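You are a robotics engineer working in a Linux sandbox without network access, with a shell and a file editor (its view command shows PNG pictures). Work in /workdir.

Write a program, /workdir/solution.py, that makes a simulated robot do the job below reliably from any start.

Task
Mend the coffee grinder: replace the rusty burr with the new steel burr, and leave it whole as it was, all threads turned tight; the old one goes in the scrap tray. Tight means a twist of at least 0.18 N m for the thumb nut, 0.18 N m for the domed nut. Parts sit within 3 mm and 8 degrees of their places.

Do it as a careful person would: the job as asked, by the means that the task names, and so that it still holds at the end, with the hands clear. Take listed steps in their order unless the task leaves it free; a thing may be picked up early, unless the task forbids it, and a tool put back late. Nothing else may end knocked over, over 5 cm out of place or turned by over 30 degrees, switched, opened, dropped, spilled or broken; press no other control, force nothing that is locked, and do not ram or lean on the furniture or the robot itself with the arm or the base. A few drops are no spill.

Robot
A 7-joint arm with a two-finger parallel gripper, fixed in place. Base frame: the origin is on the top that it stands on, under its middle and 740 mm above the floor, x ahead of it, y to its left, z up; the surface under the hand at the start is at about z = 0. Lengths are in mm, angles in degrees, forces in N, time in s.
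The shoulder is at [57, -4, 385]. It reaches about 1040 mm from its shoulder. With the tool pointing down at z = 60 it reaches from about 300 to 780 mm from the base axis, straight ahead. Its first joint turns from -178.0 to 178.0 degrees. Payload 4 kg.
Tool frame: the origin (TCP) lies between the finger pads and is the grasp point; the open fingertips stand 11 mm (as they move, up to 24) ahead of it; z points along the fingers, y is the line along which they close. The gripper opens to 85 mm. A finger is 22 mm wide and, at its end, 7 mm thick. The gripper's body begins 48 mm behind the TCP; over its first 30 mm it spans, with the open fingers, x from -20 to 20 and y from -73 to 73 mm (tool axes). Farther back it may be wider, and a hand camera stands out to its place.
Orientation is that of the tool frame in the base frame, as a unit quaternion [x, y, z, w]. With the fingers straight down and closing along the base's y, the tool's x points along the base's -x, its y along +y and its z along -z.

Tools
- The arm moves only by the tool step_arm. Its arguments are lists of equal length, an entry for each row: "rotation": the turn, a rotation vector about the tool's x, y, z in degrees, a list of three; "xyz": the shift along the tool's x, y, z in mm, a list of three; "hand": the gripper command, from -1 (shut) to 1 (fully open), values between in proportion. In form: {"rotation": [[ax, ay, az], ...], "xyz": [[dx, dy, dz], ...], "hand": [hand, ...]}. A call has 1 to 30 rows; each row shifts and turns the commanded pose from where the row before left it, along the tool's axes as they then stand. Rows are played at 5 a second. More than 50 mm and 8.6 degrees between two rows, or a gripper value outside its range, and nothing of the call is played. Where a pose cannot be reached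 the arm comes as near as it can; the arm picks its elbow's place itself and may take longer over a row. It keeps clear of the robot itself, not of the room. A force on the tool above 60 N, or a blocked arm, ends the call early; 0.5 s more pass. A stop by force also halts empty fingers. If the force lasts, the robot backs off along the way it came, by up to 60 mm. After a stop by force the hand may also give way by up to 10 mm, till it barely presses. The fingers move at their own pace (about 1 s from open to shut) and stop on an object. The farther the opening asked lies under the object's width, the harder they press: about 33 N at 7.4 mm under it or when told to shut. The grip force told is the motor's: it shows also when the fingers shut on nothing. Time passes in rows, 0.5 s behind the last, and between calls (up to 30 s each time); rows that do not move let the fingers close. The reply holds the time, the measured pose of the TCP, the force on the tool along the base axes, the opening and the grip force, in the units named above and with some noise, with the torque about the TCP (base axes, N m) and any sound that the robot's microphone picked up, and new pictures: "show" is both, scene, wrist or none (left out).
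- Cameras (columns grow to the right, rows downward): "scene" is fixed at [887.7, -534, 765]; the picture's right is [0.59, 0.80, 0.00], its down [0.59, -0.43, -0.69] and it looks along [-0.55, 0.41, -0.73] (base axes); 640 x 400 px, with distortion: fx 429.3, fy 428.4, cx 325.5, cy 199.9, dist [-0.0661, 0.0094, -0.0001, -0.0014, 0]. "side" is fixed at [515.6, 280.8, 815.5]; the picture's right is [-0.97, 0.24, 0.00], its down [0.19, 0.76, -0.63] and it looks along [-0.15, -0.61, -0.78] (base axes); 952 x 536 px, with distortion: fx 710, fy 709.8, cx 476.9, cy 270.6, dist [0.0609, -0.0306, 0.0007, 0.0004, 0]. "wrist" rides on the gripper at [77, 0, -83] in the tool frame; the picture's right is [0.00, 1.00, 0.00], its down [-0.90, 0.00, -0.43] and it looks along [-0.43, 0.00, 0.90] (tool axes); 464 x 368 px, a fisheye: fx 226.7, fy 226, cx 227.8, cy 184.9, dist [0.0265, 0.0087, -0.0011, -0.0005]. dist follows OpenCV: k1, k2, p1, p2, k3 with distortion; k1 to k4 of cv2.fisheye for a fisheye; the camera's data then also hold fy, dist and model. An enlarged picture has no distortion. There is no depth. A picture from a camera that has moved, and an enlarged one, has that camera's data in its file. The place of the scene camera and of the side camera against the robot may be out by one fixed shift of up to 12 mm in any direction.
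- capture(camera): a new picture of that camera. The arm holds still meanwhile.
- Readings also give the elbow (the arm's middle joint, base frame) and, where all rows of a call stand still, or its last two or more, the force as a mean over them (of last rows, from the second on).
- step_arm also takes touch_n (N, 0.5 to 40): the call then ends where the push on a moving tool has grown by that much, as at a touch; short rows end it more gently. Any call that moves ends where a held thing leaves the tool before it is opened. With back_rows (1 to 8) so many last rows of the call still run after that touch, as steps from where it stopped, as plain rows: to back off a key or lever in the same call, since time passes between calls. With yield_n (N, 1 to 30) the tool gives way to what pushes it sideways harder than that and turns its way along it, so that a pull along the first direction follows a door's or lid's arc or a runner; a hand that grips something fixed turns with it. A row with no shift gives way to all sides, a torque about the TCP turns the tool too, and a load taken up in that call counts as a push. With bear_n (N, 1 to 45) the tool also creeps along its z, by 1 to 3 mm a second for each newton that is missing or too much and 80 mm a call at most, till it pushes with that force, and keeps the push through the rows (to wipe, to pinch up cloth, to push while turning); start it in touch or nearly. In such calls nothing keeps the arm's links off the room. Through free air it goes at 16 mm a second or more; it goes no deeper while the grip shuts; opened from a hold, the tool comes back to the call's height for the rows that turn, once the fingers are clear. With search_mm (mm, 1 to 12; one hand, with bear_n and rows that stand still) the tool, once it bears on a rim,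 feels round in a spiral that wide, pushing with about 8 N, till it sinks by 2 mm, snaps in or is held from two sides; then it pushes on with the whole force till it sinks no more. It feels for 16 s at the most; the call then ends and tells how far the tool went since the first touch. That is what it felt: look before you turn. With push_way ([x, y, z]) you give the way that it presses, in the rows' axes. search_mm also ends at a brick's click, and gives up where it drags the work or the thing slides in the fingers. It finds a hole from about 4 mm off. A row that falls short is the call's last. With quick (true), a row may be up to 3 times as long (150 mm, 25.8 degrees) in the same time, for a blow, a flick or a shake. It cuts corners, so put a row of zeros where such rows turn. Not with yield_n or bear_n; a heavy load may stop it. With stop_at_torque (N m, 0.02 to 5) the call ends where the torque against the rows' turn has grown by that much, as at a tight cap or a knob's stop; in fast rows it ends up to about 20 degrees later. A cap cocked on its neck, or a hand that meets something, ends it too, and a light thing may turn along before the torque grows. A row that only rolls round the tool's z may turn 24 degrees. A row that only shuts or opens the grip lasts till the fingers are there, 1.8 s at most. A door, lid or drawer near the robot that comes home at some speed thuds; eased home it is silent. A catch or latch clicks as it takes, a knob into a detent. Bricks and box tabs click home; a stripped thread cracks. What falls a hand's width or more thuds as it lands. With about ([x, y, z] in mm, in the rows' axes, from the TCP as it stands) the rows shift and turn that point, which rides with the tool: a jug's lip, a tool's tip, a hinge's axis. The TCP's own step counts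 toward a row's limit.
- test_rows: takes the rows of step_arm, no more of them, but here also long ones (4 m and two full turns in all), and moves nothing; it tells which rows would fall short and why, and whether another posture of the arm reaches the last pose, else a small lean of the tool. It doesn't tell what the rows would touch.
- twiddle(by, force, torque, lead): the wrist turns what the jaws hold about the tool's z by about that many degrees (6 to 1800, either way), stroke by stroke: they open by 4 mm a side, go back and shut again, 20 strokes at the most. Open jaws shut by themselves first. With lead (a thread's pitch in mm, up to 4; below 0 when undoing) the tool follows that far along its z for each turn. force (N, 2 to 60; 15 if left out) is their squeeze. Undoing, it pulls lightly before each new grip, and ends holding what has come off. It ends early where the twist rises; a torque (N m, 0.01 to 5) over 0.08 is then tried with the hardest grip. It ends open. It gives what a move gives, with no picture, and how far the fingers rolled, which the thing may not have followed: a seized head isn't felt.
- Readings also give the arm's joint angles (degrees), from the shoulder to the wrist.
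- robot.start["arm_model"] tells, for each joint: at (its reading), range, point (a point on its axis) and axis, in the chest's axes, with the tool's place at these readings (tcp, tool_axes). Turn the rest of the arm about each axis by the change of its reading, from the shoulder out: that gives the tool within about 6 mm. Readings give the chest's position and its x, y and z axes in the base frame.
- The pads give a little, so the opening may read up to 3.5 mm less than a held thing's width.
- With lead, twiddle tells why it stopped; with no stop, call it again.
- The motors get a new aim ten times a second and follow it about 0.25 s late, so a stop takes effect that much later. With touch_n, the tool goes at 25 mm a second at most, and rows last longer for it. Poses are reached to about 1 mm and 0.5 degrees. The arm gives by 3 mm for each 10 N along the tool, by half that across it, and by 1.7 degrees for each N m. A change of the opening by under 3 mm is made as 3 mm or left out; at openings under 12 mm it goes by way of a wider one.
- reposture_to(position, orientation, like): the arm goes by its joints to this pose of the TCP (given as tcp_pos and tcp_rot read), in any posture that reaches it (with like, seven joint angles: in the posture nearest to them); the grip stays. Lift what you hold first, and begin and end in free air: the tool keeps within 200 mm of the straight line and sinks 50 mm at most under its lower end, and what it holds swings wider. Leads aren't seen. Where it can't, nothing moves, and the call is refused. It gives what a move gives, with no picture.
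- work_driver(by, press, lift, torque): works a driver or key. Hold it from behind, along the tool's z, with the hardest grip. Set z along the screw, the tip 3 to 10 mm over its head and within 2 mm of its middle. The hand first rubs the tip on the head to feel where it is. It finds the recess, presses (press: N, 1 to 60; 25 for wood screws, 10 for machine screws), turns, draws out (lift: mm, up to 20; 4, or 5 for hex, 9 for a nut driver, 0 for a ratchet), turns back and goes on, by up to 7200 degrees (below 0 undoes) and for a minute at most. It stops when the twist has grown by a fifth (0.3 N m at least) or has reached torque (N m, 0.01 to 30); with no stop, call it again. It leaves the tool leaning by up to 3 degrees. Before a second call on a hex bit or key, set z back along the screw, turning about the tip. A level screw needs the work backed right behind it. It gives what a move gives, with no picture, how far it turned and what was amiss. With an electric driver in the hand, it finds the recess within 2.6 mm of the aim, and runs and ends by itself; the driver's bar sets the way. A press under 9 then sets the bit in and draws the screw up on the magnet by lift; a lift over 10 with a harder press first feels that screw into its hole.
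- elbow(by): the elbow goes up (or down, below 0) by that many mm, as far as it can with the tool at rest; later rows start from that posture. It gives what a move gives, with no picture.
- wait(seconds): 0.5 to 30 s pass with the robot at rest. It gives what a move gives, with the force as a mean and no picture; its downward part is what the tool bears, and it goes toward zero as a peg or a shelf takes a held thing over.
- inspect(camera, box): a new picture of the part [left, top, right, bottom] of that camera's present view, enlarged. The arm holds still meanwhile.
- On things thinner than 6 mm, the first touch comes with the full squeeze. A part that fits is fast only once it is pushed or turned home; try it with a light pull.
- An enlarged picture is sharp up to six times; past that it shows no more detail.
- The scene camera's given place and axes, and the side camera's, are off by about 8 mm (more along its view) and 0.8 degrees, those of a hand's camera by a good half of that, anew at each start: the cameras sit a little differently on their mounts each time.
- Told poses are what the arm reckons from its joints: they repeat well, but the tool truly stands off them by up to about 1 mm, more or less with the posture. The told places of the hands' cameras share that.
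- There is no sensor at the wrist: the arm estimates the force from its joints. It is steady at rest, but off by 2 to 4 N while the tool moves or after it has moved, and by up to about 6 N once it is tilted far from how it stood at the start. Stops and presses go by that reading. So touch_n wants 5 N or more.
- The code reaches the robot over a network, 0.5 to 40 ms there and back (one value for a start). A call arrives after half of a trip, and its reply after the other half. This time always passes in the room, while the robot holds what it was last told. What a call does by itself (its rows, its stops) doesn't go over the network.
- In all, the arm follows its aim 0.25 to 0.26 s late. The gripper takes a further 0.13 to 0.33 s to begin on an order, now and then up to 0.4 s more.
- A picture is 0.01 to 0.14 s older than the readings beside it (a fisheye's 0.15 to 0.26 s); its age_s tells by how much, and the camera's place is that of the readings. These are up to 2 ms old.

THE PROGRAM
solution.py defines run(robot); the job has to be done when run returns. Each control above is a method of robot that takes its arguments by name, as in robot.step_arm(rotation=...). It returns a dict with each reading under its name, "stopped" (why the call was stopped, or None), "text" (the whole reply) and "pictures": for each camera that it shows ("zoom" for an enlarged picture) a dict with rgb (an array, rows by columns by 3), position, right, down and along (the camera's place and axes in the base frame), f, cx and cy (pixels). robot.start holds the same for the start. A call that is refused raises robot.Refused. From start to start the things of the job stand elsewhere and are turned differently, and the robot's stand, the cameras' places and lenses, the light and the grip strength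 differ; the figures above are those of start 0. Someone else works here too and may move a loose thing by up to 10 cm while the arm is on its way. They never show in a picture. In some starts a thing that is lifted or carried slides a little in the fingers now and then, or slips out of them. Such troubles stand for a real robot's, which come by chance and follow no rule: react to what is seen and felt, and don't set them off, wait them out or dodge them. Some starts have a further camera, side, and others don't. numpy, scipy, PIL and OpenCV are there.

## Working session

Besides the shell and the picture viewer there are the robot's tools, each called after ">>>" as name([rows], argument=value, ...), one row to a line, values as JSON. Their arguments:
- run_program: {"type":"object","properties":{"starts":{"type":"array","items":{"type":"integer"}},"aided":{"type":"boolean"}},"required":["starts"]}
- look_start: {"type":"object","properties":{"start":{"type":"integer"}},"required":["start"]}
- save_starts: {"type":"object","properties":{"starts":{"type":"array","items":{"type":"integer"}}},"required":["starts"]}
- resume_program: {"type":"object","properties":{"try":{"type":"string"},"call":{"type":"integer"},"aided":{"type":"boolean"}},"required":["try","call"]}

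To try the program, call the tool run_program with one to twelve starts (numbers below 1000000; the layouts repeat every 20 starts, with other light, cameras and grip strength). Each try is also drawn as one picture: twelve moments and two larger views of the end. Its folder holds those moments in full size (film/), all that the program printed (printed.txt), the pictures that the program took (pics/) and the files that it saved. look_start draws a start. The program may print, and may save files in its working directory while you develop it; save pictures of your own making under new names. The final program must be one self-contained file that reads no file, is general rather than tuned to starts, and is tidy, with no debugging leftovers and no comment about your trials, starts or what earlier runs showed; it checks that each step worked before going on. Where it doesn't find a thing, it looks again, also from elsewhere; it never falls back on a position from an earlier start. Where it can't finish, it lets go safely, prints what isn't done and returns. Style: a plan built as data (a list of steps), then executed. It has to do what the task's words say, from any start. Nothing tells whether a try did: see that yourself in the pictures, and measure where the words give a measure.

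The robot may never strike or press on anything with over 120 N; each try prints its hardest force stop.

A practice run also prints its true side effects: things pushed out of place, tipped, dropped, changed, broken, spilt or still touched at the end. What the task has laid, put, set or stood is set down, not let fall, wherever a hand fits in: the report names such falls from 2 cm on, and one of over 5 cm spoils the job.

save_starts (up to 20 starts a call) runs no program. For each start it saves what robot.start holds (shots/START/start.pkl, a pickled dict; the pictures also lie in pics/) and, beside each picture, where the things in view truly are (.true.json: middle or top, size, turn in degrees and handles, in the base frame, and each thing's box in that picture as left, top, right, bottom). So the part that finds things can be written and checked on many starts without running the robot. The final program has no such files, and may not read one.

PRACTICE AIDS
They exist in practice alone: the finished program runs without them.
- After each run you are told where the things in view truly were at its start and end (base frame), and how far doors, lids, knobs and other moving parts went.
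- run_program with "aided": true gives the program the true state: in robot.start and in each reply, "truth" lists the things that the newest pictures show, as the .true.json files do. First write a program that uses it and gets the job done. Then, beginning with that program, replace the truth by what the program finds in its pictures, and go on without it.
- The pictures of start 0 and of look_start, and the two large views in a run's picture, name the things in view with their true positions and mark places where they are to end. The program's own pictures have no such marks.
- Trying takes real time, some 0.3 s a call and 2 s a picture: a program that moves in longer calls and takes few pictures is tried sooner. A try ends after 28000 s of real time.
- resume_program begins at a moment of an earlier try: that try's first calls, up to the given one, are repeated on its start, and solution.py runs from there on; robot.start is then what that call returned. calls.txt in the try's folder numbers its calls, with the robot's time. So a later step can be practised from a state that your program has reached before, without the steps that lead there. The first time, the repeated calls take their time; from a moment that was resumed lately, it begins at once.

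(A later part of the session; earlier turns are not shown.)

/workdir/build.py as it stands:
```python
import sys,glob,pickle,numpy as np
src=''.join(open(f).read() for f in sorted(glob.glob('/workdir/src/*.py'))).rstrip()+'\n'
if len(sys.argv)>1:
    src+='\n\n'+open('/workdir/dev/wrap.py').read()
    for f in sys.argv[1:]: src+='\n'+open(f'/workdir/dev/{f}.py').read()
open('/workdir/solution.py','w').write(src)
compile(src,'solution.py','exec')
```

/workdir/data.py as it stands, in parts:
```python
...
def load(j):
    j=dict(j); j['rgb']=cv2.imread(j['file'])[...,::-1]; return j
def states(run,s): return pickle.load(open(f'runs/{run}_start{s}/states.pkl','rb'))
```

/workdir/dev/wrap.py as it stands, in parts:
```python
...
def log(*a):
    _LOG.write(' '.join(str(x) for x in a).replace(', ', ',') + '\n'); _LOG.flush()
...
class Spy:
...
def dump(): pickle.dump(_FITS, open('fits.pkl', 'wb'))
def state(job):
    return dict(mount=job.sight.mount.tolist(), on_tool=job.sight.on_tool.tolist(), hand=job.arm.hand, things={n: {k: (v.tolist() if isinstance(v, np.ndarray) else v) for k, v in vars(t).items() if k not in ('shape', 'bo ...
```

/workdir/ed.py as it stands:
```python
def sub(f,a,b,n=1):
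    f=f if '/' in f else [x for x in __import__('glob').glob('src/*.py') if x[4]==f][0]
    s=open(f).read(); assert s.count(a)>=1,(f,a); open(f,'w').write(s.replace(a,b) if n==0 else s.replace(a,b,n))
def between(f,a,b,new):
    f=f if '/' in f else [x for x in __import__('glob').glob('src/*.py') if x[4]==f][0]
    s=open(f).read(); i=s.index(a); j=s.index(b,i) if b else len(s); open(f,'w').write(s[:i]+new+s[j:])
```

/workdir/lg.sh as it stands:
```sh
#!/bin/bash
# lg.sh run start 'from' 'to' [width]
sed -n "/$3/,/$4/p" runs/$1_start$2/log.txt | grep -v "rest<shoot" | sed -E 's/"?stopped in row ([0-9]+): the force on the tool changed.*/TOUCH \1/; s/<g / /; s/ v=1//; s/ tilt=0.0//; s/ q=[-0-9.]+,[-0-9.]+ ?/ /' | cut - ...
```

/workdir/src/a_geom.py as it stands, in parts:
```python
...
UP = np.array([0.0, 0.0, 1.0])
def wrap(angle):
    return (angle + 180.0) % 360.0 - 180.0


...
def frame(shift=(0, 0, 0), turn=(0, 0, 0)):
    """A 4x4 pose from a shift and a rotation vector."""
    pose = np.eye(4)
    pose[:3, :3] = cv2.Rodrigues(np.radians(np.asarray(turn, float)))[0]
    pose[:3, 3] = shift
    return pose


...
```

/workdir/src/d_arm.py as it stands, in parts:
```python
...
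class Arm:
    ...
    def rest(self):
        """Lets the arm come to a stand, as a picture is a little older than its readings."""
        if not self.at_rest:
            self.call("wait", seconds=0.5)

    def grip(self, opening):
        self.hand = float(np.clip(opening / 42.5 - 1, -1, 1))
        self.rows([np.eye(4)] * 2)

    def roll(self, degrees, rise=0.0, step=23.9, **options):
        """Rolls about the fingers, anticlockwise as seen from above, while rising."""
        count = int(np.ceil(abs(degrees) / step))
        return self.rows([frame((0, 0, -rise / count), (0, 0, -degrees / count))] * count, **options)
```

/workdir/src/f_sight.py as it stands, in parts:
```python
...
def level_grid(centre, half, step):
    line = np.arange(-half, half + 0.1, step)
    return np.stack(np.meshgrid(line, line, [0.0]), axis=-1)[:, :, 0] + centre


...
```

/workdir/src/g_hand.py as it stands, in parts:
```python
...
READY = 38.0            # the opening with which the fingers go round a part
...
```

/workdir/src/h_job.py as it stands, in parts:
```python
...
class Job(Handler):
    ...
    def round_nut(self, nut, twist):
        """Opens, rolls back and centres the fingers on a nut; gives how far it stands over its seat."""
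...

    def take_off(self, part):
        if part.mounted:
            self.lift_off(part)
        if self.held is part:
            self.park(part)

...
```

```bash
cd /workdir && python3 - <<'E'
from ed import *
sub('dev/wrap.py',"    return dict(mount=","    return dict(ground=None if job.sight.ground is None else job.sight.ground[0, 0].tolist(), bare=None if job.sight.bare is None else np.packbits(job.sight.bare).tobytes(), mount=")
open('dev/wrap.py','a').write('''
def resume(robot):
    lens = dict(_LENS, rgb=np.zeros((368, 464, 3)))
    spy = Spy(robot, dict(robot.start, arm_model={'point': [[60., 0, 0]]}, pictures={'wrist': lens})); _N[0] = _CALL
    job = Job(spy); _JOB[0] = job
    job.sight.mount = np.array(_STATE['mount']); job.sight.on_tool = np.array(_STATE['on_tool']); job.arm.hand = _STATE['hand']
    if _STATE.get('ground'):
        job.sight.ground = level_grid(np.array(_STATE['ground']) + [400, 400, 0], 400, 4)
        job.sight.bare = np.unpackbits(np.frombuffer(_STATE['bare'], np.uint8))[:201 * 201].reshape(201, 201).astype(bool)
    for n, t in _STATE['things'].items():
        for k, v in t.items(): setattr(job.things[n], k, np.array(v) if isinstance(v, list) else v)
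    return job
def true(job, *names):
    job.arm.robot.capture(camera='wrist')
    return [(t['name'][:9], t.get('middle'), t.get('turn')) for t in job.arm.robot.truth if any(n in t['name'] for n in names)]
''')
E
cat > res.py <<'E'
# res.py run start statecall call devfiles...
import sys,pickle,json,subprocess
run,s,k,c=sys.argv[1:5]
S=pickle.load(open(f'runs/{run}_start{s}/states.pkl','rb'))
L=json.load(open(f'runs/{run}_start{s}/pics/000_wrist.json'))
open('dev/_state.py','w').write(f'_STATE={S[int(k)]!r}\n_LENS={L!r}\n_CALL={c}\n')
subprocess.run(['python3','build.py','_state',*sys.argv[5:]],check=True)
E
python3 -c "
import json;t=json.load(open('shots/0/pics/000_wrist.true.json'));print(str(t)[:900])"
cat > dev/e7.py <<'E'
def run(robot):
    job=resume(robot); arm=job.arm; nut=job.things['first thumb nut']
    try:
        job.things['grinder'].pose=frame((478.4,-196.5,-0.1),1.6*UP)
        nut.mounted=True; nut.raised=1.2; arm.hand=-1
        def T(): return true(job,'thumb','grinder m','blue')
        log(T())
        arm.roll(-200,-0.55); arm.rest(); log(T())
        job.round_nut(nut,150); arm.grip(0); log(T())
        for i in range(26):
            arm.roll(-10); arm.rest(); log(T())
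        arm.grip(READY); arm.rest(); log(T())
    except Exception:
        log(traceback.format_exc()); print(traceback.format_exc()[-600:])
    dump()
E
python3 res.py 012 0 513 613 e7
```

```text
{'time_s': 0.0, 'things': [{'name': 'new steel burr', 'centre': [359.0, -217.0, 30.0], 'size': [39.0, 37.0, 42.0], 'yaw': 147.0, 'tilt': 0, 'foot_top_z': [9.0, 51.0], 'box': [285, 92, 305, 112]}, {'name': 'bridge bar', 'centre': [480.0, -195.0, 119.0], 'size': [152.0, 22.0, 12.0], 'yaw': 0.0, 'tilt': 0, 'foot_top_z': [113.0, 125.0], 'box': [302, 131, 328, 208]}, {'name': 'grinder crank', 'centre': [480.0, -232.0, 150.0], 'size': [24.0, 95.0, 51.0], 'yaw': 0.0, 'tilt': 0, 'foot_top_z': [125.0, 176.0], 'box': [276, 168, 327, 190]}, {'name': 'thumb nut', 'centre': [418.0, -195.0, 132.0], 'size': [26.0, 25.0, 15.0], 'yaw': 0.0, 'tilt': 0, 'foot_top_z': [125.0, 140.0], 'box': [314, 134, 330, 151]}, {'name': 'thumb nut', 'centre': [542.0, -195.0, 132.0], 'size': [26.0, 25.0, 15.0], 'yaw': 0.0, 'tilt': 0, 'foot_top_z': [125.0, 140.0], 'box': [305, 198, 319, 211]}, {'name': 'domed nut', 'centre'
```

>>> resume_program(try="runs/012_start0", call=613, aided=true)

```text
start 0: the program ran to its end; ended at 939 s after 95 calls; force stops 0; side effects: none; picture: runs/013_start0/film.png
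truly, at the start (base frame, mm): new steel burr middle [359.0, -217.0, 30.0], turned 147.0 degrees; bridge bar middle [480.0, -195.0, 119.0], turned 0.0 degrees; grinder crank middle [480.0, -232.0, 150.0], turned 0.0 degrees; thumb nut middle [418.0, -195.0, 132.0], turned 0.0 degrees; thumb nut middle [542.0, -195.0, 132.0], turned 0.0 degrees; domed nut middle [480.0, -195.0, 160.0], turned 0.0 degrees; rusty burr middle [480.0, -195.0, 90.0], turned 0.0 degrees; mend scrap top [652.0, -175.0, 13.0], turned -4.0 degrees; blue coffee grinder middle [480.0, -195.0, 85.0], turned 0.0 degrees; grey project board middle [480.0, -215.0, 5.0], turned 0.0 degrees
truly, at the end (base frame, mm): new steel burr middle [477.0, -200.0, 90.0], turned -75.0 degrees; bridge bar middle [477.0, -200.0, 119.0], turned -2.0 degrees; grinder crank middle [340.0, -325.0, 26.0], turned -45.0 degrees; thumb nut middle [488.0, -78.0, 17.0], turned 80.0 degrees; thumb nut middle [539.0, -202.0, 132.0], turned -55.0 degrees; domed nut middle [360.0, -87.0, 19.0], turned -1.0 degrees; rusty burr middle [650.0, -174.0, 34.0], turned 7.0 degrees; mend scrap top [652.0, -176.0, 13.0], turned -4.0 degrees; blue coffee grinder middle [477.0, -199.0, 85.0], turned -2.0 degrees; grey project board middle [480.0, -216.0, 5.0], turned 0.0 degrees; scrap tray middle [652.0, -176.0, 21.0], turned -4.0 degrees; yellow t-shirt middle [930.0, -113.0, 22.0], its own corners (two of the hem, then the upper outer ends) [[953.0, -164.0, 3.0], [924.0, -109.0, 2.0], [992.0, -81.0, 1.0], [815.0, -157.0, 1.0]], the middle of its top edge [895.0, -68.0, 2.0], 22% lying open
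```

```bash
cd /workdir && sed -i "s/t.get('middle'), t.get('turn')/t.get('centre'), t.get('yaw')/" dev/wrap.py && grep -E "rest<|^[0-9]+ .*rest|grip" runs/013_start0/log.txt | sed -E "s/wait \{'seconds': 0.5\}//; s/l=\S+ //; s/ q=\S+//" | cut -c1-140; python3 res.py 012 0 513 613 e7
```

```text
616 t=879.3 rest  p=[540.8,-195.8,151.8] h=-71.8 F=[1.5,-1.1,0.2] T=-0.06 o=25.6 
618 t=880.6 grip<round_nut n=2  p=[539.7,-194.7,151.7] h=-71.8 F=[0.4,0.3,1.4] T=0.02 o=38.4 
620 t=884.9 rest<shoot<see_grinder  p=[539.8,-195.1,151.2] h=127.8 F=[0.5,-0.5,-1.1] T=0.16 o=38.4 
626 t=888.7 grip n=2  p=[540.5,-194.6,151.7] h=127.9 F=[1.7,0.0,1.5] T=0.03 o=24.8 
629 t=890.5 rest  p=[540.5,-194.5,151.6] h=118.2 F=[0.7,0.4,0.6] T=-0.09 o=24.8 
632 t=892.2 rest  p=[540.6,-194.5,151.6] h=108.2 F=[1.6,-0.1,-0.8] T=0.08 o=24.8 
635 t=893.9 rest  p=[540.6,-194.5,151.5] h=98.0 F=[0.5,1.0,1.6] T=0.1 o=24.8 
638 t=895.7 rest  p=[540.8,-194.4,151.4] h=88.3 F=[2.8,-0.6,-0.4] T=0.02 o=24.8 
641 t=897.4 rest  p=[540.8,-194.4,151.4] h=77.9 F=[0.5,1.4,1.6] T=-0.02 o=24.8 
644 t=899.1 rest  p=[540.9,-194.4,151.3] h=68.2 F=[2.1,2.9,-0.7] T=0.01 o=24.8 
647 t=900.9 rest  p=[541.0,-194.5,151.2] h=58.0 F=[1.1,1.4,-1.1] T=-0.07 o=24.8 
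650 t=902.6 rest  p=[541.0,-194.5,151.2] h=48.2 F=[1.5,1.1,0.2] T=-0.05 o=24.8 
653 t=904.3 rest  p=[541.0,-194.6,151.2] h=37.9 F=[0.2,2.2,-1.2] T=-0.03 o=24.8 
656 t=906.8 rest  p=[541.0,-194.6,151.1] h=28.1 F=[2.0,0.0,-1.3] T=-0.01 o=24.8 
659 t=908.5 rest  p=[541.0,-194.7,151.1] h=17.9 F=[1.8,-0.9,-3.4] T=0.02 o=24.8 
662 t=910.3 rest  p=[541.1,-194.8,151.0] h=7.9 F=[1.5,0.7,-3.3] T=-0.03 o=24.8 
665 t=912.0 rest  p=[541.1,-194.8,151.0] h=-1.8 F=[2.5,-0.2,-3.7] T=0.05 o=24.8 
668 t=913.8 rest  p=[541.1,-194.9,151.0] h=-11.9 F=[2.1,1.1,-3.6] T=0.03 o=24.8 
671 t=915.5 rest  p=[541.0,-195.1,150.7] h=-21.9 F=[1.9,-0.2,-3.5] T=0.02 o=24.8 
674 t=917.2 rest  p=[540.9,-195.2,150.7] h=-31.9 F=[1.9,0.2,-2.6] T=0.01 o=24.8 
677 t=918.9 rest  p=[540.6,-195.4,150.9] h=-41.6 F=[4.6,0.0,-4.0] T=0.19 o=24.8 
680 t=920.7 rest  p=[540.0,-196.8,150.9] h=-51.4 F=[0.4,-3.3,-2.8] T=0.31 o=24.8 
683 t=922.4 rest  p=[539.3,-196.6,150.4] h=-61.7 F=[-1.1,-2.7,-5.0] T=0.31 o=25.6 
686 t=924.1 rest  p=[538.8,-195.0,150.3] h=-71.8 F=[-2.0,-1.5,-1.2] T=0.19 o=25.9 
689 t=926.0 rest  p=[539.2,-194.7,150.2] h=-82.1 F=[-0.4,1.1,-2.2] T=0.09 o=25.2 
692 t=927.7 rest  p=[539.8,-194.6,150.2] h=-91.6 F=[-1.9,-0.4,-4.2] T=0.29 o=24.8 
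695 t=929.4 rest  p=[540.2,-194.5,150.0] h=-101.6 F=[-0.8,1.3,-4.8] T=0.25 o=25.6 
698 t=931.2 rest  p=[541.0,-194.3,150.2] h=-111.6 F=[1.3,1.4,-3.8] T=0.09 o=25.9 
701 t=932.9 rest  p=[540.8,-196.1,150.3] h=-122.1 F=[3.2,-0.9,-3.5] T=-0.07 o=25.2 
704 t=934.6 rest  p=[540.5,-197.2,151.0] h=-131.3 F=[1.4,-4.1,-4.1] T=0.45 o=25.2 
706 t=937.5 grip n=2  p=[541.5,-197.2,148.8] h=-132.0 F=[0.8,-1.0,1.4] T=-0.01 o=37.9 
707 t=938.6 rest  p=[541.5,-197.2,148.9] h=-132.0 F=[0.8,-1.0,1.4] T=-0.01 o=37.9 
```

>>> resume_program(try="runs/012_start0", call=613, aided=true)

```text
start 0: the program ran to its end; ended at 937 s after 96 calls; force stops 0; side effects: none; picture: runs/014_start0/film.png
truly, at the start (base frame, mm): new steel burr middle [359.0, -217.0, 30.0], turned 147.0 degrees; bridge bar middle [480.0, -195.0, 119.0], turned 0.0 degrees; grinder crank middle [480.0, -232.0, 150.0], turned 0.0 degrees; thumb nut middle [418.0, -195.0, 132.0], turned 0.0 degrees; thumb nut middle [542.0, -195.0, 132.0], turned 0.0 degrees; domed nut middle [480.0, -195.0, 160.0], turned 0.0 degrees; rusty burr middle [480.0, -195.0, 90.0], turned 0.0 degrees; mend scrap top [652.0, -175.0, 13.0], turned -4.0 degrees; blue coffee grinder middle [480.0, -195.0, 85.0], turned 0.0 degrees; grey project board middle [480.0, -215.0, 5.0], turned 0.0 degrees
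truly, at the end (base frame, mm): new steel burr middle [479.0, -198.0, 90.0], turned -71.0 degrees; bridge bar middle [479.0, -197.0, 119.0], turned 1.0 degrees; grinder crank middle [340.0, -325.0, 26.0], turned -45.0 degrees; thumb nut middle [489.0, -78.0, 17.0], turned 80.0 degrees; thumb nut middle [541.0, -196.0, 132.0], turned -52.0 degrees; domed nut middle [360.0, -87.0, 19.0], turned -1.0 degrees; rusty burr middle [650.0, -174.0, 34.0], turned 7.0 degrees; mend scrap top [652.0, -176.0, 13.0], turned -4.0 degrees; blue coffee grinder middle [479.0, -197.0, 85.0], turned 1.0 degrees; grey project board middle [480.0, -216.0, 5.0], turned 0.0 degrees; scrap tray middle [652.0, -176.0, 21.0], turned -4.0 degrees; yellow t-shirt middle [930.0, -113.0, 22.0], its own corners (two of the hem, then the upper outer ends) [[953.0, -164.0, 3.0], [924.0, -109.0, 2.0], [992.0, -81.0, 1.0], [815.0, -157.0, 1.0]], the middle of its top edge [895.0, -68.0, 2.0], 22% lying open
```

```bash
cd /workdir; cat > sh14.py <<'E'
import sys,re
for l in open(sys.argv[1]):
    if 'rest ' in l or ' grip' in l or 'twiddle' in l or l.startswith('=='):
        print(); print(re.sub(r"wait \{'seconds': 0.5\}|l=\S+ | q=\S+| t=\S+",'',l.strip())[:int(sys.argv[2]) if len(sys.argv)>2 else 110],end=' ')
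    elif l.startswith('[('):
        t=eval(l); print([(n[:3],c[:2],y) for n,c,y in t if c[2]>60 and 'crank' not in n],end='')
E
python3 sh14.py runs/014_start0/log.txt
```

```text
[('thu', [541.0, -196.0], -27.0), ('blu', [479.0, -197.0], 1.0)]
616 rest  p=[540.8,-195.7,151.8] h=-72.0 F=[1.8,-1.3,0.3] T=-0.04 o=25.6 [('thu', [541.0, -196.0], 134.0), ('blu', [479.0, -197.0], 1.0)]
618 grip<round_nut n=2  p=[539.8,-194.7,151.6] h=-72.0 F=[0.1,0.9,1.1] T=0.01 o=38.4 
627 grip n=2  p=[540.7,-194.6,152.4] h=128.3 F=[0.0,0.3,2.3] T=0.04 o=24.8 [('thu', [541.0, -196.0], 130.0), ('blu', [479.0, -197.0], 1.0)]
630 rest  p=[540.6,-194.7,152.4] h=118.2 F=[0.7,1.4,4.9] T=-0.02 o=24.8 [('thu', [541.0, -196.0], 120.0), ('blu', [479.0, -197.0], 1.0)]
633 rest  p=[540.6,-194.7,152.4] h=108.3 F=[0.9,1.5,2.5] T=-0.01 o=24.8 [('thu', [541.0, -196.0], 110.0), ('blu', [479.0, -197.0], 1.0)]
636 rest  p=[540.6,-194.7,152.3] h=98.2 F=[-1.4,1.2,3.7] T=-0.02 o=24.8 [('thu', [541.0, -196.0], 100.0), ('blu', [479.0, -197.0], 1.0)]
639 rest  p=[540.6,-194.7,152.3] h=88.2 F=[1.5,2.5,1.4] T=0.01 o=24.8 [('thu', [541.0, -196.0], 90.0), ('blu', [479.0, -197.0], 1.0)]
642 rest  p=[540.6,-194.7,152.3] h=78.3 F=[0.8,2.7,-0.3] T=-0.06 o=24.8 [('thu', [541.0, -196.0], 80.0), ('blu', [479.0, -197.0], 1.0)]
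645 rest  p=[540.5,-194.7,152.2] h=68.1 F=[1.3,0.6,0.2] T=0.0 o=24.8 [('thu', [541.0, -196.0], 70.0), ('blu', [479.0, -197.0], 1.0)]
648 rest  p=[540.5,-194.7,152.2] h=58.3 F=[0.3,1.2,-0.3] T=0.02 o=24.8 [('thu', [541.0, -196.0], 60.0), ('blu', [479.0, -197.0], 1.0)]
651 rest  p=[540.5,-194.8,152.2] h=48.1 F=[1.2,-1.3,0.5] T=-0.09 o=24.8 [('thu', [541.0, -196.0], 50.0), ('blu', [479.0, -197.0], 1.0)]
654 rest  p=[540.5,-194.7,152.1] h=38.0 F=[0.4,0.8,1.2] T=0.02 o=24.8 [('thu', [541.0, -196.0], 40.0), ('blu', [479.0, -197.0], 1.0)]
657 rest  p=[540.5,-194.7,152.1] h=28.2 F=[-0.3,0.2,1.4] T=-0.05 o=24.8 [('thu', [541.0, -196.0], 30.0), ('blu', [479.0, -197.0], 1.0)]
660 rest  p=[540.5,-194.7,152.1] h=18.2 F=[1.5,0.2,0.2] T=0.02 o=24.8 [('thu', [541.0, -196.0], 20.0), ('blu', [479.0, -197.0], 1.0)]
663 rest  p=[540.5,-194.8,152.1] h=8.4 F=[1.0,1.1,0.0] T=-0.04 o=24.8 [('thu', [541.0, -196.0], 10.0), ('blu', [479.0, -197.0], 1.0)]
666 rest  p=[540.5,-194.8,152.0] h=-1.8 F=[2.1,0.0,-0.7] T=0.02 o=24.8 [('thu', [541.0, -196.0], 0.0), ('blu', [479.0, -197.0], 1.0)]
669 rest  p=[540.5,-194.8,152.0] h=-11.9 F=[1.4,1.5,0.2] T=0.02 o=24.8 [('thu', [541.0, -196.0], -11.0), ('blu', [479.0, -197.0], 1.0)]
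672 rest  p=[540.5,-194.7,152.0] h=-21.9 F=[1.8,-1.6,-0.2] T=-0.11 o=24.8 [('thu', [541.0, -196.0], -21.0), ('blu', [479.0, -197.0], 1.0)]
675 rest  p=[540.5,-194.8,151.9] h=-31.6 F=[1.3,0.5,0.3] T=0.05 o=24.8 [('thu', [541.0, -196.0], -30.0), ('blu', [479.0, -197.0], 1.0)]
678 rest  p=[540.5,-194.8,152.0] h=-41.5 F=[2.0,1.6,-0.3] T=0.15 o=24.8 [('thu', [541.0, -196.0], -40.0), ('blu', [479.0, -197.0], 1.0)]
681 rest  p=[540.6,-194.8,152.1] h=-51.4 F=[-0.7,0.7,1.9] T=0.39 o=25.2 [('thu', [541.0, -196.0], -48.0), ('blu', [479.0, -197.0], 1.0)]
684 rest  p=[540.6,-195.0,152.5] h=-61.5 F=[-0.1,0.7,0.1] T=0.22 o=25.6 [('thu', [541.0, -196.0], -51.0), ('blu', [479.0, -197.0], 1.0)]
687 rest  p=[540.9,-195.9,152.6] h=-71.7 F=[-0.3,-2.0,3.9] T=0.04 o=25.9 [('thu', [541.0, -196.0], -51.0), ('blu', [479.0, -197.0], 1.0)]
690 rest  p=[540.6,-194.4,152.5] h=-81.6 F=[-0.4,0.6,3.5] T=0.03 o=25.2 [('thu', [541.0, -196.0], -51.0), ('blu', [479.0, -197.0], 1.0)]
693 rest  p=[540.8,-193.8,152.4] h=-91.1 F=[0.0,1.2,3.4] T=0.33 o=25.2 [('thu', [541.0, -196.0], -51.0), ('blu', [479.0, -197.0], 1.0)]
696 rest  p=[540.6,-195.6,152.4] h=-101.8 F=[-1.5,0.6,3.4] T=0.18 o=25.9 [('thu', [541.0, -196.0], -51.0), ('blu', [479.0, -197.0], 1.0)]
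699 rest  p=[541.1,-194.0,152.5] h=-111.6 F=[0.0,2.7,2.5] T=0.02 o=25.6 [('thu', [541.0, -196.0], -51.0), ('blu', [479.0, -197.0], 1.0)]
702 rest  p=[540.1,-195.8,152.6] h=-121.8 F=[0.1,0.8,5.2] T=0.0 o=24.8 [('thu', [541.0, -196.0], -51.0), ('blu', [479.0, -197.0], 1.0)]
705 rest  p=[541.3,-194.2,152.6] h=-131.3 F=[0.3,0.0,3.8] T=0.41 o=25.6 [('thu', [541.0, -196.0], -52.0), ('blu', [479.0, -197.0], 1.0)]
707 grip n=2  p=[540.6,-194.6,151.6] h=-131.8 F=[0.4,0.1,0.3] T=-0.01 o=38.4 
708 rest  p=[540.7,-194.6,151.7] h=-131.8 F=[0.5,0.1,0.3] T=0.01 o=38.4 [('thu', [541.0, -196.0], -52.0), ('blu', [479.0, -197.0], 1.0)]
```

```bash
cd /workdir && ./lg.sh 012 16 "== put_on bridge" "XXX" 190 | grep -v "go<settle" | sed -n '13,200p' | grep -v "examine" | head -90
```

```text
   fit#157 see<pick<put_on bridge v=3 q=0.84 x=[0.25,-0.25,-0.11,0.03] at=[534.2,-251.46,9.38] yaw=-0.6 
520 t=712.6 grip<close_on<pick n=2  p=[534.0,-251.1,34.8] h=-0.2 l=[0.3,-0.0] F=[0.1,0.6,1.8] T=-0.03 o=22.0 
521 t=713.8 go<pick<put_on n=3  p=[534.1,-251.2,55.8] h=-0.2 l=[0.3,-0.0] F=[-0.6,-0.2,-1.3] T=-0.06 o=22.0 
522 t=714.9 go<rise<travel n=7  p=[534.5,-251.7,140.8] h=-0.2 l=[0.2,-0.2] F=[-1.1,-1.0,1.2] T=-0.07 o=0.0 ['stopped in row 4: the held thing left the tool; the commanded pose is now the mea
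!! Trouble('the bridge slipped out of the fingers') check_hold < call < rows < move < go < rise < travel < slide_on < put_on < g
523 t=716.6 grip<recover n=2  p=[534.3,-251.6,140.7] h=-0.2 l=[0.3,-0.1] F=[-0.8,-1.3,0.6] T=-0.06 o=38.1 
524 t=717.9 go<rise<recover n=3  p=[535.1,-251.9,205.0] h=-0.2 l=[0.3,-0.1] F=[-0.7,-1.5,-0.1] T=0.01 o=38.1 
== put_on bridge call 524
525 t=718.7 go<travel<pick n=1  p=[534.5,-251.4,203.2] h=-0.2 l=[-0.2,-0.1] F=[-0.7,-2.3,0.3] T=0.02 o=38.1 
526 t=719.6 grip<pick<put_on n=2  p=[534.5,-251.6,203.5] h=-0.2 l=[-0.2,-0.1] F=[-0.7,-2.1,0.3] T=0.03 o=38.1 
   fit#158 see<pick<put_on bridge q=0.96 x=[-1.08,-0.83,0.61,0.39] at=[533.73,-252.43,9.61] yaw=0.4 
   fit#159 see<pick<put_on bridge q=0.96 x=[0.01,-0.0,0.06,-0.0] at=[533.75,-252.43,9.67] yaw=0.4 
529 t=721.9 go<pick<put_on n=3  p=[534.2,-252.4,80.0] h=0.3 l=[-0.1,0.2] F=[-0.8,-0.9,1.6] T=-0.06 o=38.1 
   fit#160 see<pick<put_on bridge q=0.96 x=[0.14,0.04,-0.29,0.01] at=[533.88,-252.39,9.37] yaw=0.4 
   fit#161 see<pick<put_on bridge v=2 q=0.95 x=[-0.15,-0.0,-0.02,0.0] at=[533.74,-252.4,9.36] yaw=0.4 
532 t=723.8 go<pick<put_on n=1  p=[534.0,-251.8,55.3] h=0.7 l=[0.1,0.0] F=[0.1,-1.1,0.7] T=-0.04 o=38.1 
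533 t=725.3 reach_down<pick<put_on n=5 {'touch_n': 9} p=[533.3,-252.5,35.2] h=0.3 l=[0.1,0.0] F=[0.5,-0.3,0.5] T=0.0 o=38.1 
   fit#162 see<pick<put_on bridge q=0.86 x=[0.09,0.04,-0.17,-0.02] at=[533.83,-252.35,9.18] yaw=0.4 
   fit#163 see<pick<put_on bridge v=3 q=0.91 x=[-0.07,-0.02,0.05,0.01] at=[533.76,-252.38,9.23] yaw=0.4 
536 t=728.2 grip<close_on<pick n=2  p=[533.5,-252.5,35.2] h=0.3 l=[0.1,0.0] F=[-0.4,-0.3,0.7] T=0.05 o=22.0 
537 t=729.4 go<pick<put_on n=3  p=[533.2,-252.1,55.6] h=0.3 l=[0.1,0.0] F=[-0.4,-1.8,-1.6] T=-0.15 o=22.0 
538 t=731.3 go<rise<travel n=7  p=[533.0,-252.9,207.8] h=0.3 l=[0.1,0.0] F=[-0.3,-1.5,0.5] T=-0.04 o=22.0 
539 t=732.8 go<travel<slide_on n=5  p=[422.7,-92.2,208.7] h=-0.2 l=[-0.2,-0.5] F=[0.5,-1.5,-0.9] T=0.13 o=22.0 
   fit#164 see_grinder<locate_grinder<slide_on grinder q=1.00 x=[0.18,0.33,-0.17,-0.01] at=[423.38,-91.23,0.37] yaw=-0.6 
542 t=734.7 go<slide_on<put_on n=1  p=[422.9,-91.3,201.0] h=-0.7 l=[-0.1,0.3] F=[0.2,-0.1,0.0] T=0.01 o=22.0 
   fit#165 see_held<slide_on<put_on bridge q=0.80 x=[-0.41,0.11,0.11,-0.11,0.01] at=[422.59,-91.34,175.34] yaw=-0.7 tilt=0.3 hold=[-0.16,-0.11,25.86]
   fit#166 see_grinder<slide_on<put_on grinder q=1.00 x=[0.0,0.17,0.02,0.02] at=[423.38,-91.06,0.4] yaw=-0.6 
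546 t=736.6 go<slide_on<put_on n=1  p=[423.3,-91.3,194.2] h=-0.7 l=[-0.1,0.3] F=[0.6,-1.0,-1.1] T=0.0 o=22.0 
   fit#167 see_held<slide_on<put_on bridge q=0.81 x=[0.2,-0.26,0.01,0.02,-0.01] at=[423.09,-91.5,168.65] yaw=-0.7 tilt=0.3 hold=[0.04,0.15,25.85]
   fit#168 see_grinder<slide_on<put_on grinder q=1.00 x=[0.02,-0.11,0.17,-0.01] at=[423.4,-91.17,0.57] yaw=-0.6 
550 t=738.6 go<slide_on<put_on n=1  p=[423.6,-91.3,190.4] h=-0.6 l=[0.3,-0.0] F=[-1.6,-0.4,-1.8] T=-0.04 o=22.0 
556 t=747.7 slide_on<put_on n=23 {'touch_n': 6} p=[423.2,-90.8,139.4] h=-0.6 l=[0.2,-0.0] F=[-2.0,-0.7,-1.3] T=-0.09 o=22.0 [TOUCH 23
   fit#169 see_held<slide_on<put_on bridge q=0.69 x=[0.03,0.07,0.16,-0.15,-0.03] at=[423.37,-90.77,113.81] yaw=-0.6 tilt=0.3 hold=[0.07,0.08,25.69]
559 t=750.4 grip<let_go<slide_on n=2  p=[423.3,-90.8,139.5] h=-0.6 l=[0.2,-0.0] F=[-1.5,-1.4,0.6] T=-0.12 o=37.6 
== put_on first thumb nut call 559
560 t=751.8 go<rise<travel n=3  p=[423.9,-90.9,204.2] h=-0.6 l=[0.1,0.2] F=[-1.2,0.0,-0.3] T=-0.09 o=37.6 
561 t=753.5 go<travel<pick n=6  p=[399.9,-242.8,204.4] h=-43.5 l=[0.1,0.1] F=[-0.6,-1.4,0.1] T=-0.03 o=37.6 
562 t=754.4 grip<pick<put_on n=2  p=[399.8,-242.3,204.2] h=-43.4 l=[0.1,0.2] F=[-0.6,-1.2,0.2] T=-0.04 o=37.6 
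   fit#170 see<pick<put_on thumb_nut q=0.85 x=[0.32,-0.24,-0.41] at=[399.9,-242.91,7.71] yaw=-58.4 
   fit#171 see<pick<put_on thumb_nut q=0.83 x=[-0.08,-0.04,-0.3] at=[399.83,-242.87,7.42] yaw=-58.4 
565 t=756.6 go<pick<put_on n=3  p=[400.0,-243.8,78.3] h=-43.4 l=[-0.4,0.0] F=[-0.6,0.1,1.3] T=-0.2 o=37.6 
   fit#172 see<pick<put_on thumb_nut q=0.85 x=[-0.76,-0.05,0.22] at=[399.39,-242.25,7.64] yaw=-58.4 
   fit#173 see<pick<put_on thumb_nut v=2 q=0.85 x=[1.17,0.17,1.72] at=[400.15,-243.16,9.36] yaw=-58.4 
568 t=758.5 go<pick<put_on n=1  p=[400.9,-243.2,58.1] h=-43.3 l=[0.1,0.1] F=[-1.4,0.6,1.6] T=-0.07 o=37.6 
569 t=760.1 reach_down<pick<put_on n=5 {'touch_n': 9} p=[400.2,-243.6,35.3] h=-43.4 l=[0.1,0.1] F=[-0.7,0.1,1.2] T=-0.01 o=37.6 
   fit#174 see<pick<put_on thumb_nut q=0.77 x=[-1.21,-0.29,-1.1] at=[399.27,-242.28,8.26] yaw=-58.4 
   fit#175 see<pick<put_on thumb_nut v=3 q=0.85 x=[1.23,0.28,1.25] at=[400.15,-243.19,9.51] yaw=-58.4 
572 t=762.8 grip<close_on<pick n=2  p=[400.2,-243.5,35.0] h=-43.3 l=[0.1,-0.0] F=[-0.5,0.0,1.3] T=-0.02 o=24.9 
573 t=763.9 go<pick<put_on n=3  p=[399.4,-243.1,55.1] h=-43.3 l=[0.1,-0.0] F=[-1.4,-1.2,-0.1] T=-0.12 o=24.9 
574 t=765.8 go<rise<travel n=7  p=[399.4,-243.0,208.2] h=-43.3 l=[0.1,-0.0] F=[-1.0,-0.4,0.6] T=0.09 o=24.9 
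575 t=767.1 go<travel<slide_on n=4  p=[485.0,-95.4,207.6] h=-13.2 l=[-0.7,0.3] F=[-0.1,-0.7,1.3] T=-0.08 o=0.0 ['heard: thud','stopped in row 4: the held thing left the tool; the commanded p
!! Trouble('the first thumb nut slipped out of the fingers') check_hold < call < rows < move < go < travel < slide_on < put_on < g
576 t=768.6 grip<recover n=2  p=[485.1,-95.5,207.5] h=-13.2 l=[-0.6,0.2] F=[-0.6,0.0,1.2] T=-0.04 o=38.1 
== put_on first thumb nut call 576
!! Trouble("the hand can't get at the first thumb nut") choose_grip < pick < put_on < g
577 t=770.3 grip<recover n=2  p=[485.1,-95.5,207.5] h=-13.2 l=[-0.6,0.2] F=[-0.6,-0.1,1.2] T=-0.05 o=38.1 
== put_on first thumb nut call 577
!! Trouble("the hand can't get at the first thumb nut") choose_grip < pick < put_on < g
578 t=772.1 grip<recover n=2  p=[485.1,-95.5,207.5] h=-13.2 l=[-0.5,0.3] F=[-0.5,-0.1,1.3] T=-0.03 o=38.1 
== put_on first thumb nut call 578
!! Trouble("the hand can't get at the first thumb nut") choose_grip < pick < put_on < g
```

```bash
cd /workdir && for s in 0 1 3 5 11 16; do echo == $s; grep -E "^==|^!!|scan<find|look_down_on" runs/012_start$s/log.txt | grep -v "screw" | sed -E 's/^[0-9]+ t=.*look_down_on.*/L/; s/^[0-9]+ t=.*scan<find.*//; s/.*examine.*/e/; s/ call [0-9]+//; s/take_off/off/; s/put_on/on/' | paste -s -d' ' | sed -E 's/( e)+/ e/g; s/ +/ /g' | cut -c1-700; done; ./lg.sh 012 3 "== take_off bridge" "== scrap" 190 | tail -32
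```

```text
== 0
== survey L L e L e == off domed nut == off crank == off first thumb nut L e == off second thumb nut == off bridge == scrap rusty burr == on new burr == on bridge == on first thumb nut == on first thumb nut L == on first thumb nut == on first thumb nut
== 1
== survey L L e L e == off domed nut == off crank == off first thumb nut == off second thumb nut == off bridge == scrap rusty burr == on new burr == on bridge == on first thumb nut == on first thumb nut == on first thumb nut == on first thumb nut
== 3
== survey L L e L e == off domed nut == off crank == off first thumb nut == off second thumb nut == off bridge == scrap rusty burr == on new burr == on bridge L e L e == on first thumb nut == on first thumb nut L == on first thumb nut == on first thumb nut
== 5
== survey L L e L e == off domed nut == off crank == off first thumb nut == off second thumb nut == off bridge == scrap rusty burr == on new burr == on bridge !! Trouble('the bridge slipped out of the fingers') check_hold < call < rows < move < go < pick < on < g == on bridge L e L e L e == on first thumb nut == on first thumb nut L == on first thumb nut == on first thumb nut
== 11
== survey L L e L e L e == off domed nut == off crank == off first thumb nut == off second thumb nut == off bridge == scrap rusty burr == on new burr == on bridge == on first thumb nut == on first thumb nut L == on first thumb nut == on first thumb nut
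== 16
== survey L L e L e L e L e == off domed nut == off crank == off first thumb nut == off second thumb nut == off bridge == scrap rusty burr == on new burr == on bridge !! Trouble('the bridge slipped out of the fingers') check_hold < call < rows < move < go < rise < travel < slide_on < on < g == on bridge == on first thumb nut !! Trouble('the first thumb nut slipped out of the fingers') check_hold < call < rows < move < go < travel < slide_on < on < g == on first thumb nut !! Trouble("the hand can't get at the first thumb nut") choose_grip < pick < on < g == on first thumb nut !! Trouble("the hand can't get at the first thumb nut") choose_grip < pick < on < g == on first thumb nut !! Trouble("
== take_off bridge call 397
398 t=582.4 go<rise<travel n=5  p=[561.5,292.0,204.2] h=-0.9 l=[0.0,0.2] F=[-0.8,0.0,-0.3] T=-0.06 o=37.8 
399 t=585.3 go<travel<reach_mounted n=12  p=[442.4,382.5,203.3] h=88.9 l=[-0.1,-0.4] F=[-0.7,-1.8,-1.4] T=0.05 o=37.8 
400 t=586.2 grip<reach_mounted<lift_off n=2  p=[442.7,382.3,202.9] h=88.7 l=[-0.0,-0.3] F=[-0.6,-1.6,-1.5] T=0.06 o=37.8 
   fit#133 see_grinder<locate_grinder<reach_mounted grinder q=1.00 x=[-1.69,-0.89,-0.07,-0.04] at=[443.23,379.98,-0.11] yaw=88.8 
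403 t=588.1 go<reach_mounted<lift_off n=1  p=[443.2,380.3,170.7] h=88.7 l=[-0.2,-0.2] F=[-1.0,-0.3,0.9] T=0.06 o=37.8 
   fit#134 see_grinder<reach_mounted<lift_off grinder q=1.00 x=[0.22,0.03,0.11,0.01] at=[443.2,380.2,-0.0] yaw=88.8 
406 t=591.1 reach_down<reach_mounted<lift_off n=7 {'touch_n': 9} p=[443.3,380.0,138.4] h=88.7 l=[-0.2,-0.2] F=[-0.4,-1.1,1.7] T=0.09 o=37.8 
   fit#135 see_grinder<lift_off<take_off grinder q=1.00 x=[-0.45,-0.05,-0.1,-0.01] at=[443.24,379.75,-0.1] yaw=88.8 
409 t=593.7 grip<close_on<lift_off n=2  p=[443.0,379.8,138.7] h=88.9 l=[0.0,0.2] F=[-0.2,-1.3,0.9] T=0.05 o=22.1 
410 t=597.2 lift_off<take_off n=15 {'touch_n': 12} p=[443.5,380.1,195.0] h=88.9 l=[-0.1,0.2] F=[0.1,-2.1,-2.9] T=0.07 o=22.1 
411 t=597.9 go<rise<park n=1  p=[443.2,379.4,207.1] h=88.9 l=[-0.1,0.2] F=[1.6,-1.7,-1.8] T=0.01 o=22.1 
412 t=601.9 go<travel<park n=14  p=[532.3,219.9,206.3] h=-16.4 l=[-0.0,0.0] F=[-0.2,-2.0,-1.4] T=0.04 o=22.1 
415 t=604.2 go<set_down<park n=3  p=[534.1,220.0,79.4] h=-16.4 l=[0.1,-0.2] F=[-0.1,-0.4,-0.5] T=0.0 o=22.1 
   fit#136 see_held<set_down<park bridge q=0.79 x=[0.31,-0.45,-0.19,-0.14,0.12] at=[533.24,219.33,53.42] yaw=-16.3 tilt=0.4 hold=[0.27,0.45,25.98]
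418 t=606.2 go<set_down<park n=2  p=[532.9,219.8,46.3] h=-16.4 l=[0.3,0.2] F=[0.8,-0.9,-0.5] T=-0.06 o=22.1 
419 t=608.9 set_down<park<take_off n=17 {'touch_n': 6} p=[533.4,220.1,34.8] h=-16.4 l=[-0.1,0.2] F=[-0.6,-1.2,1.8] T=-0.01 o=22.1 [TOUCH 11
420 t=610.2 grip<let_go<set_down n=2  p=[532.4,220.8,34.7] h=-16.4 l=[-0.2,0.1] F=[0.1,-1.6,1.1] T=-0.1 o=37.8 
421 t=611.5 go<set_down<park n=4  p=[532.6,220.7,79.9] h=-16.4 l=[-0.2,0.1] F=[0.2,-2.3,-1.1] T=0.08 o=37.8 
   fit#137 see<set_down<park bridge q=0.88 x=[-0.58,0.45,-0.38,-0.13] at=[532.98,220.15,8.52] yaw=-16.3 
   fit#138 see<set_down<park bridge q=0.88 x=[-0.02,0.0,-0.05,-0.0] at=[532.96,220.16,8.47] yaw=-16.4 
== scrap rusty burr call 423
```

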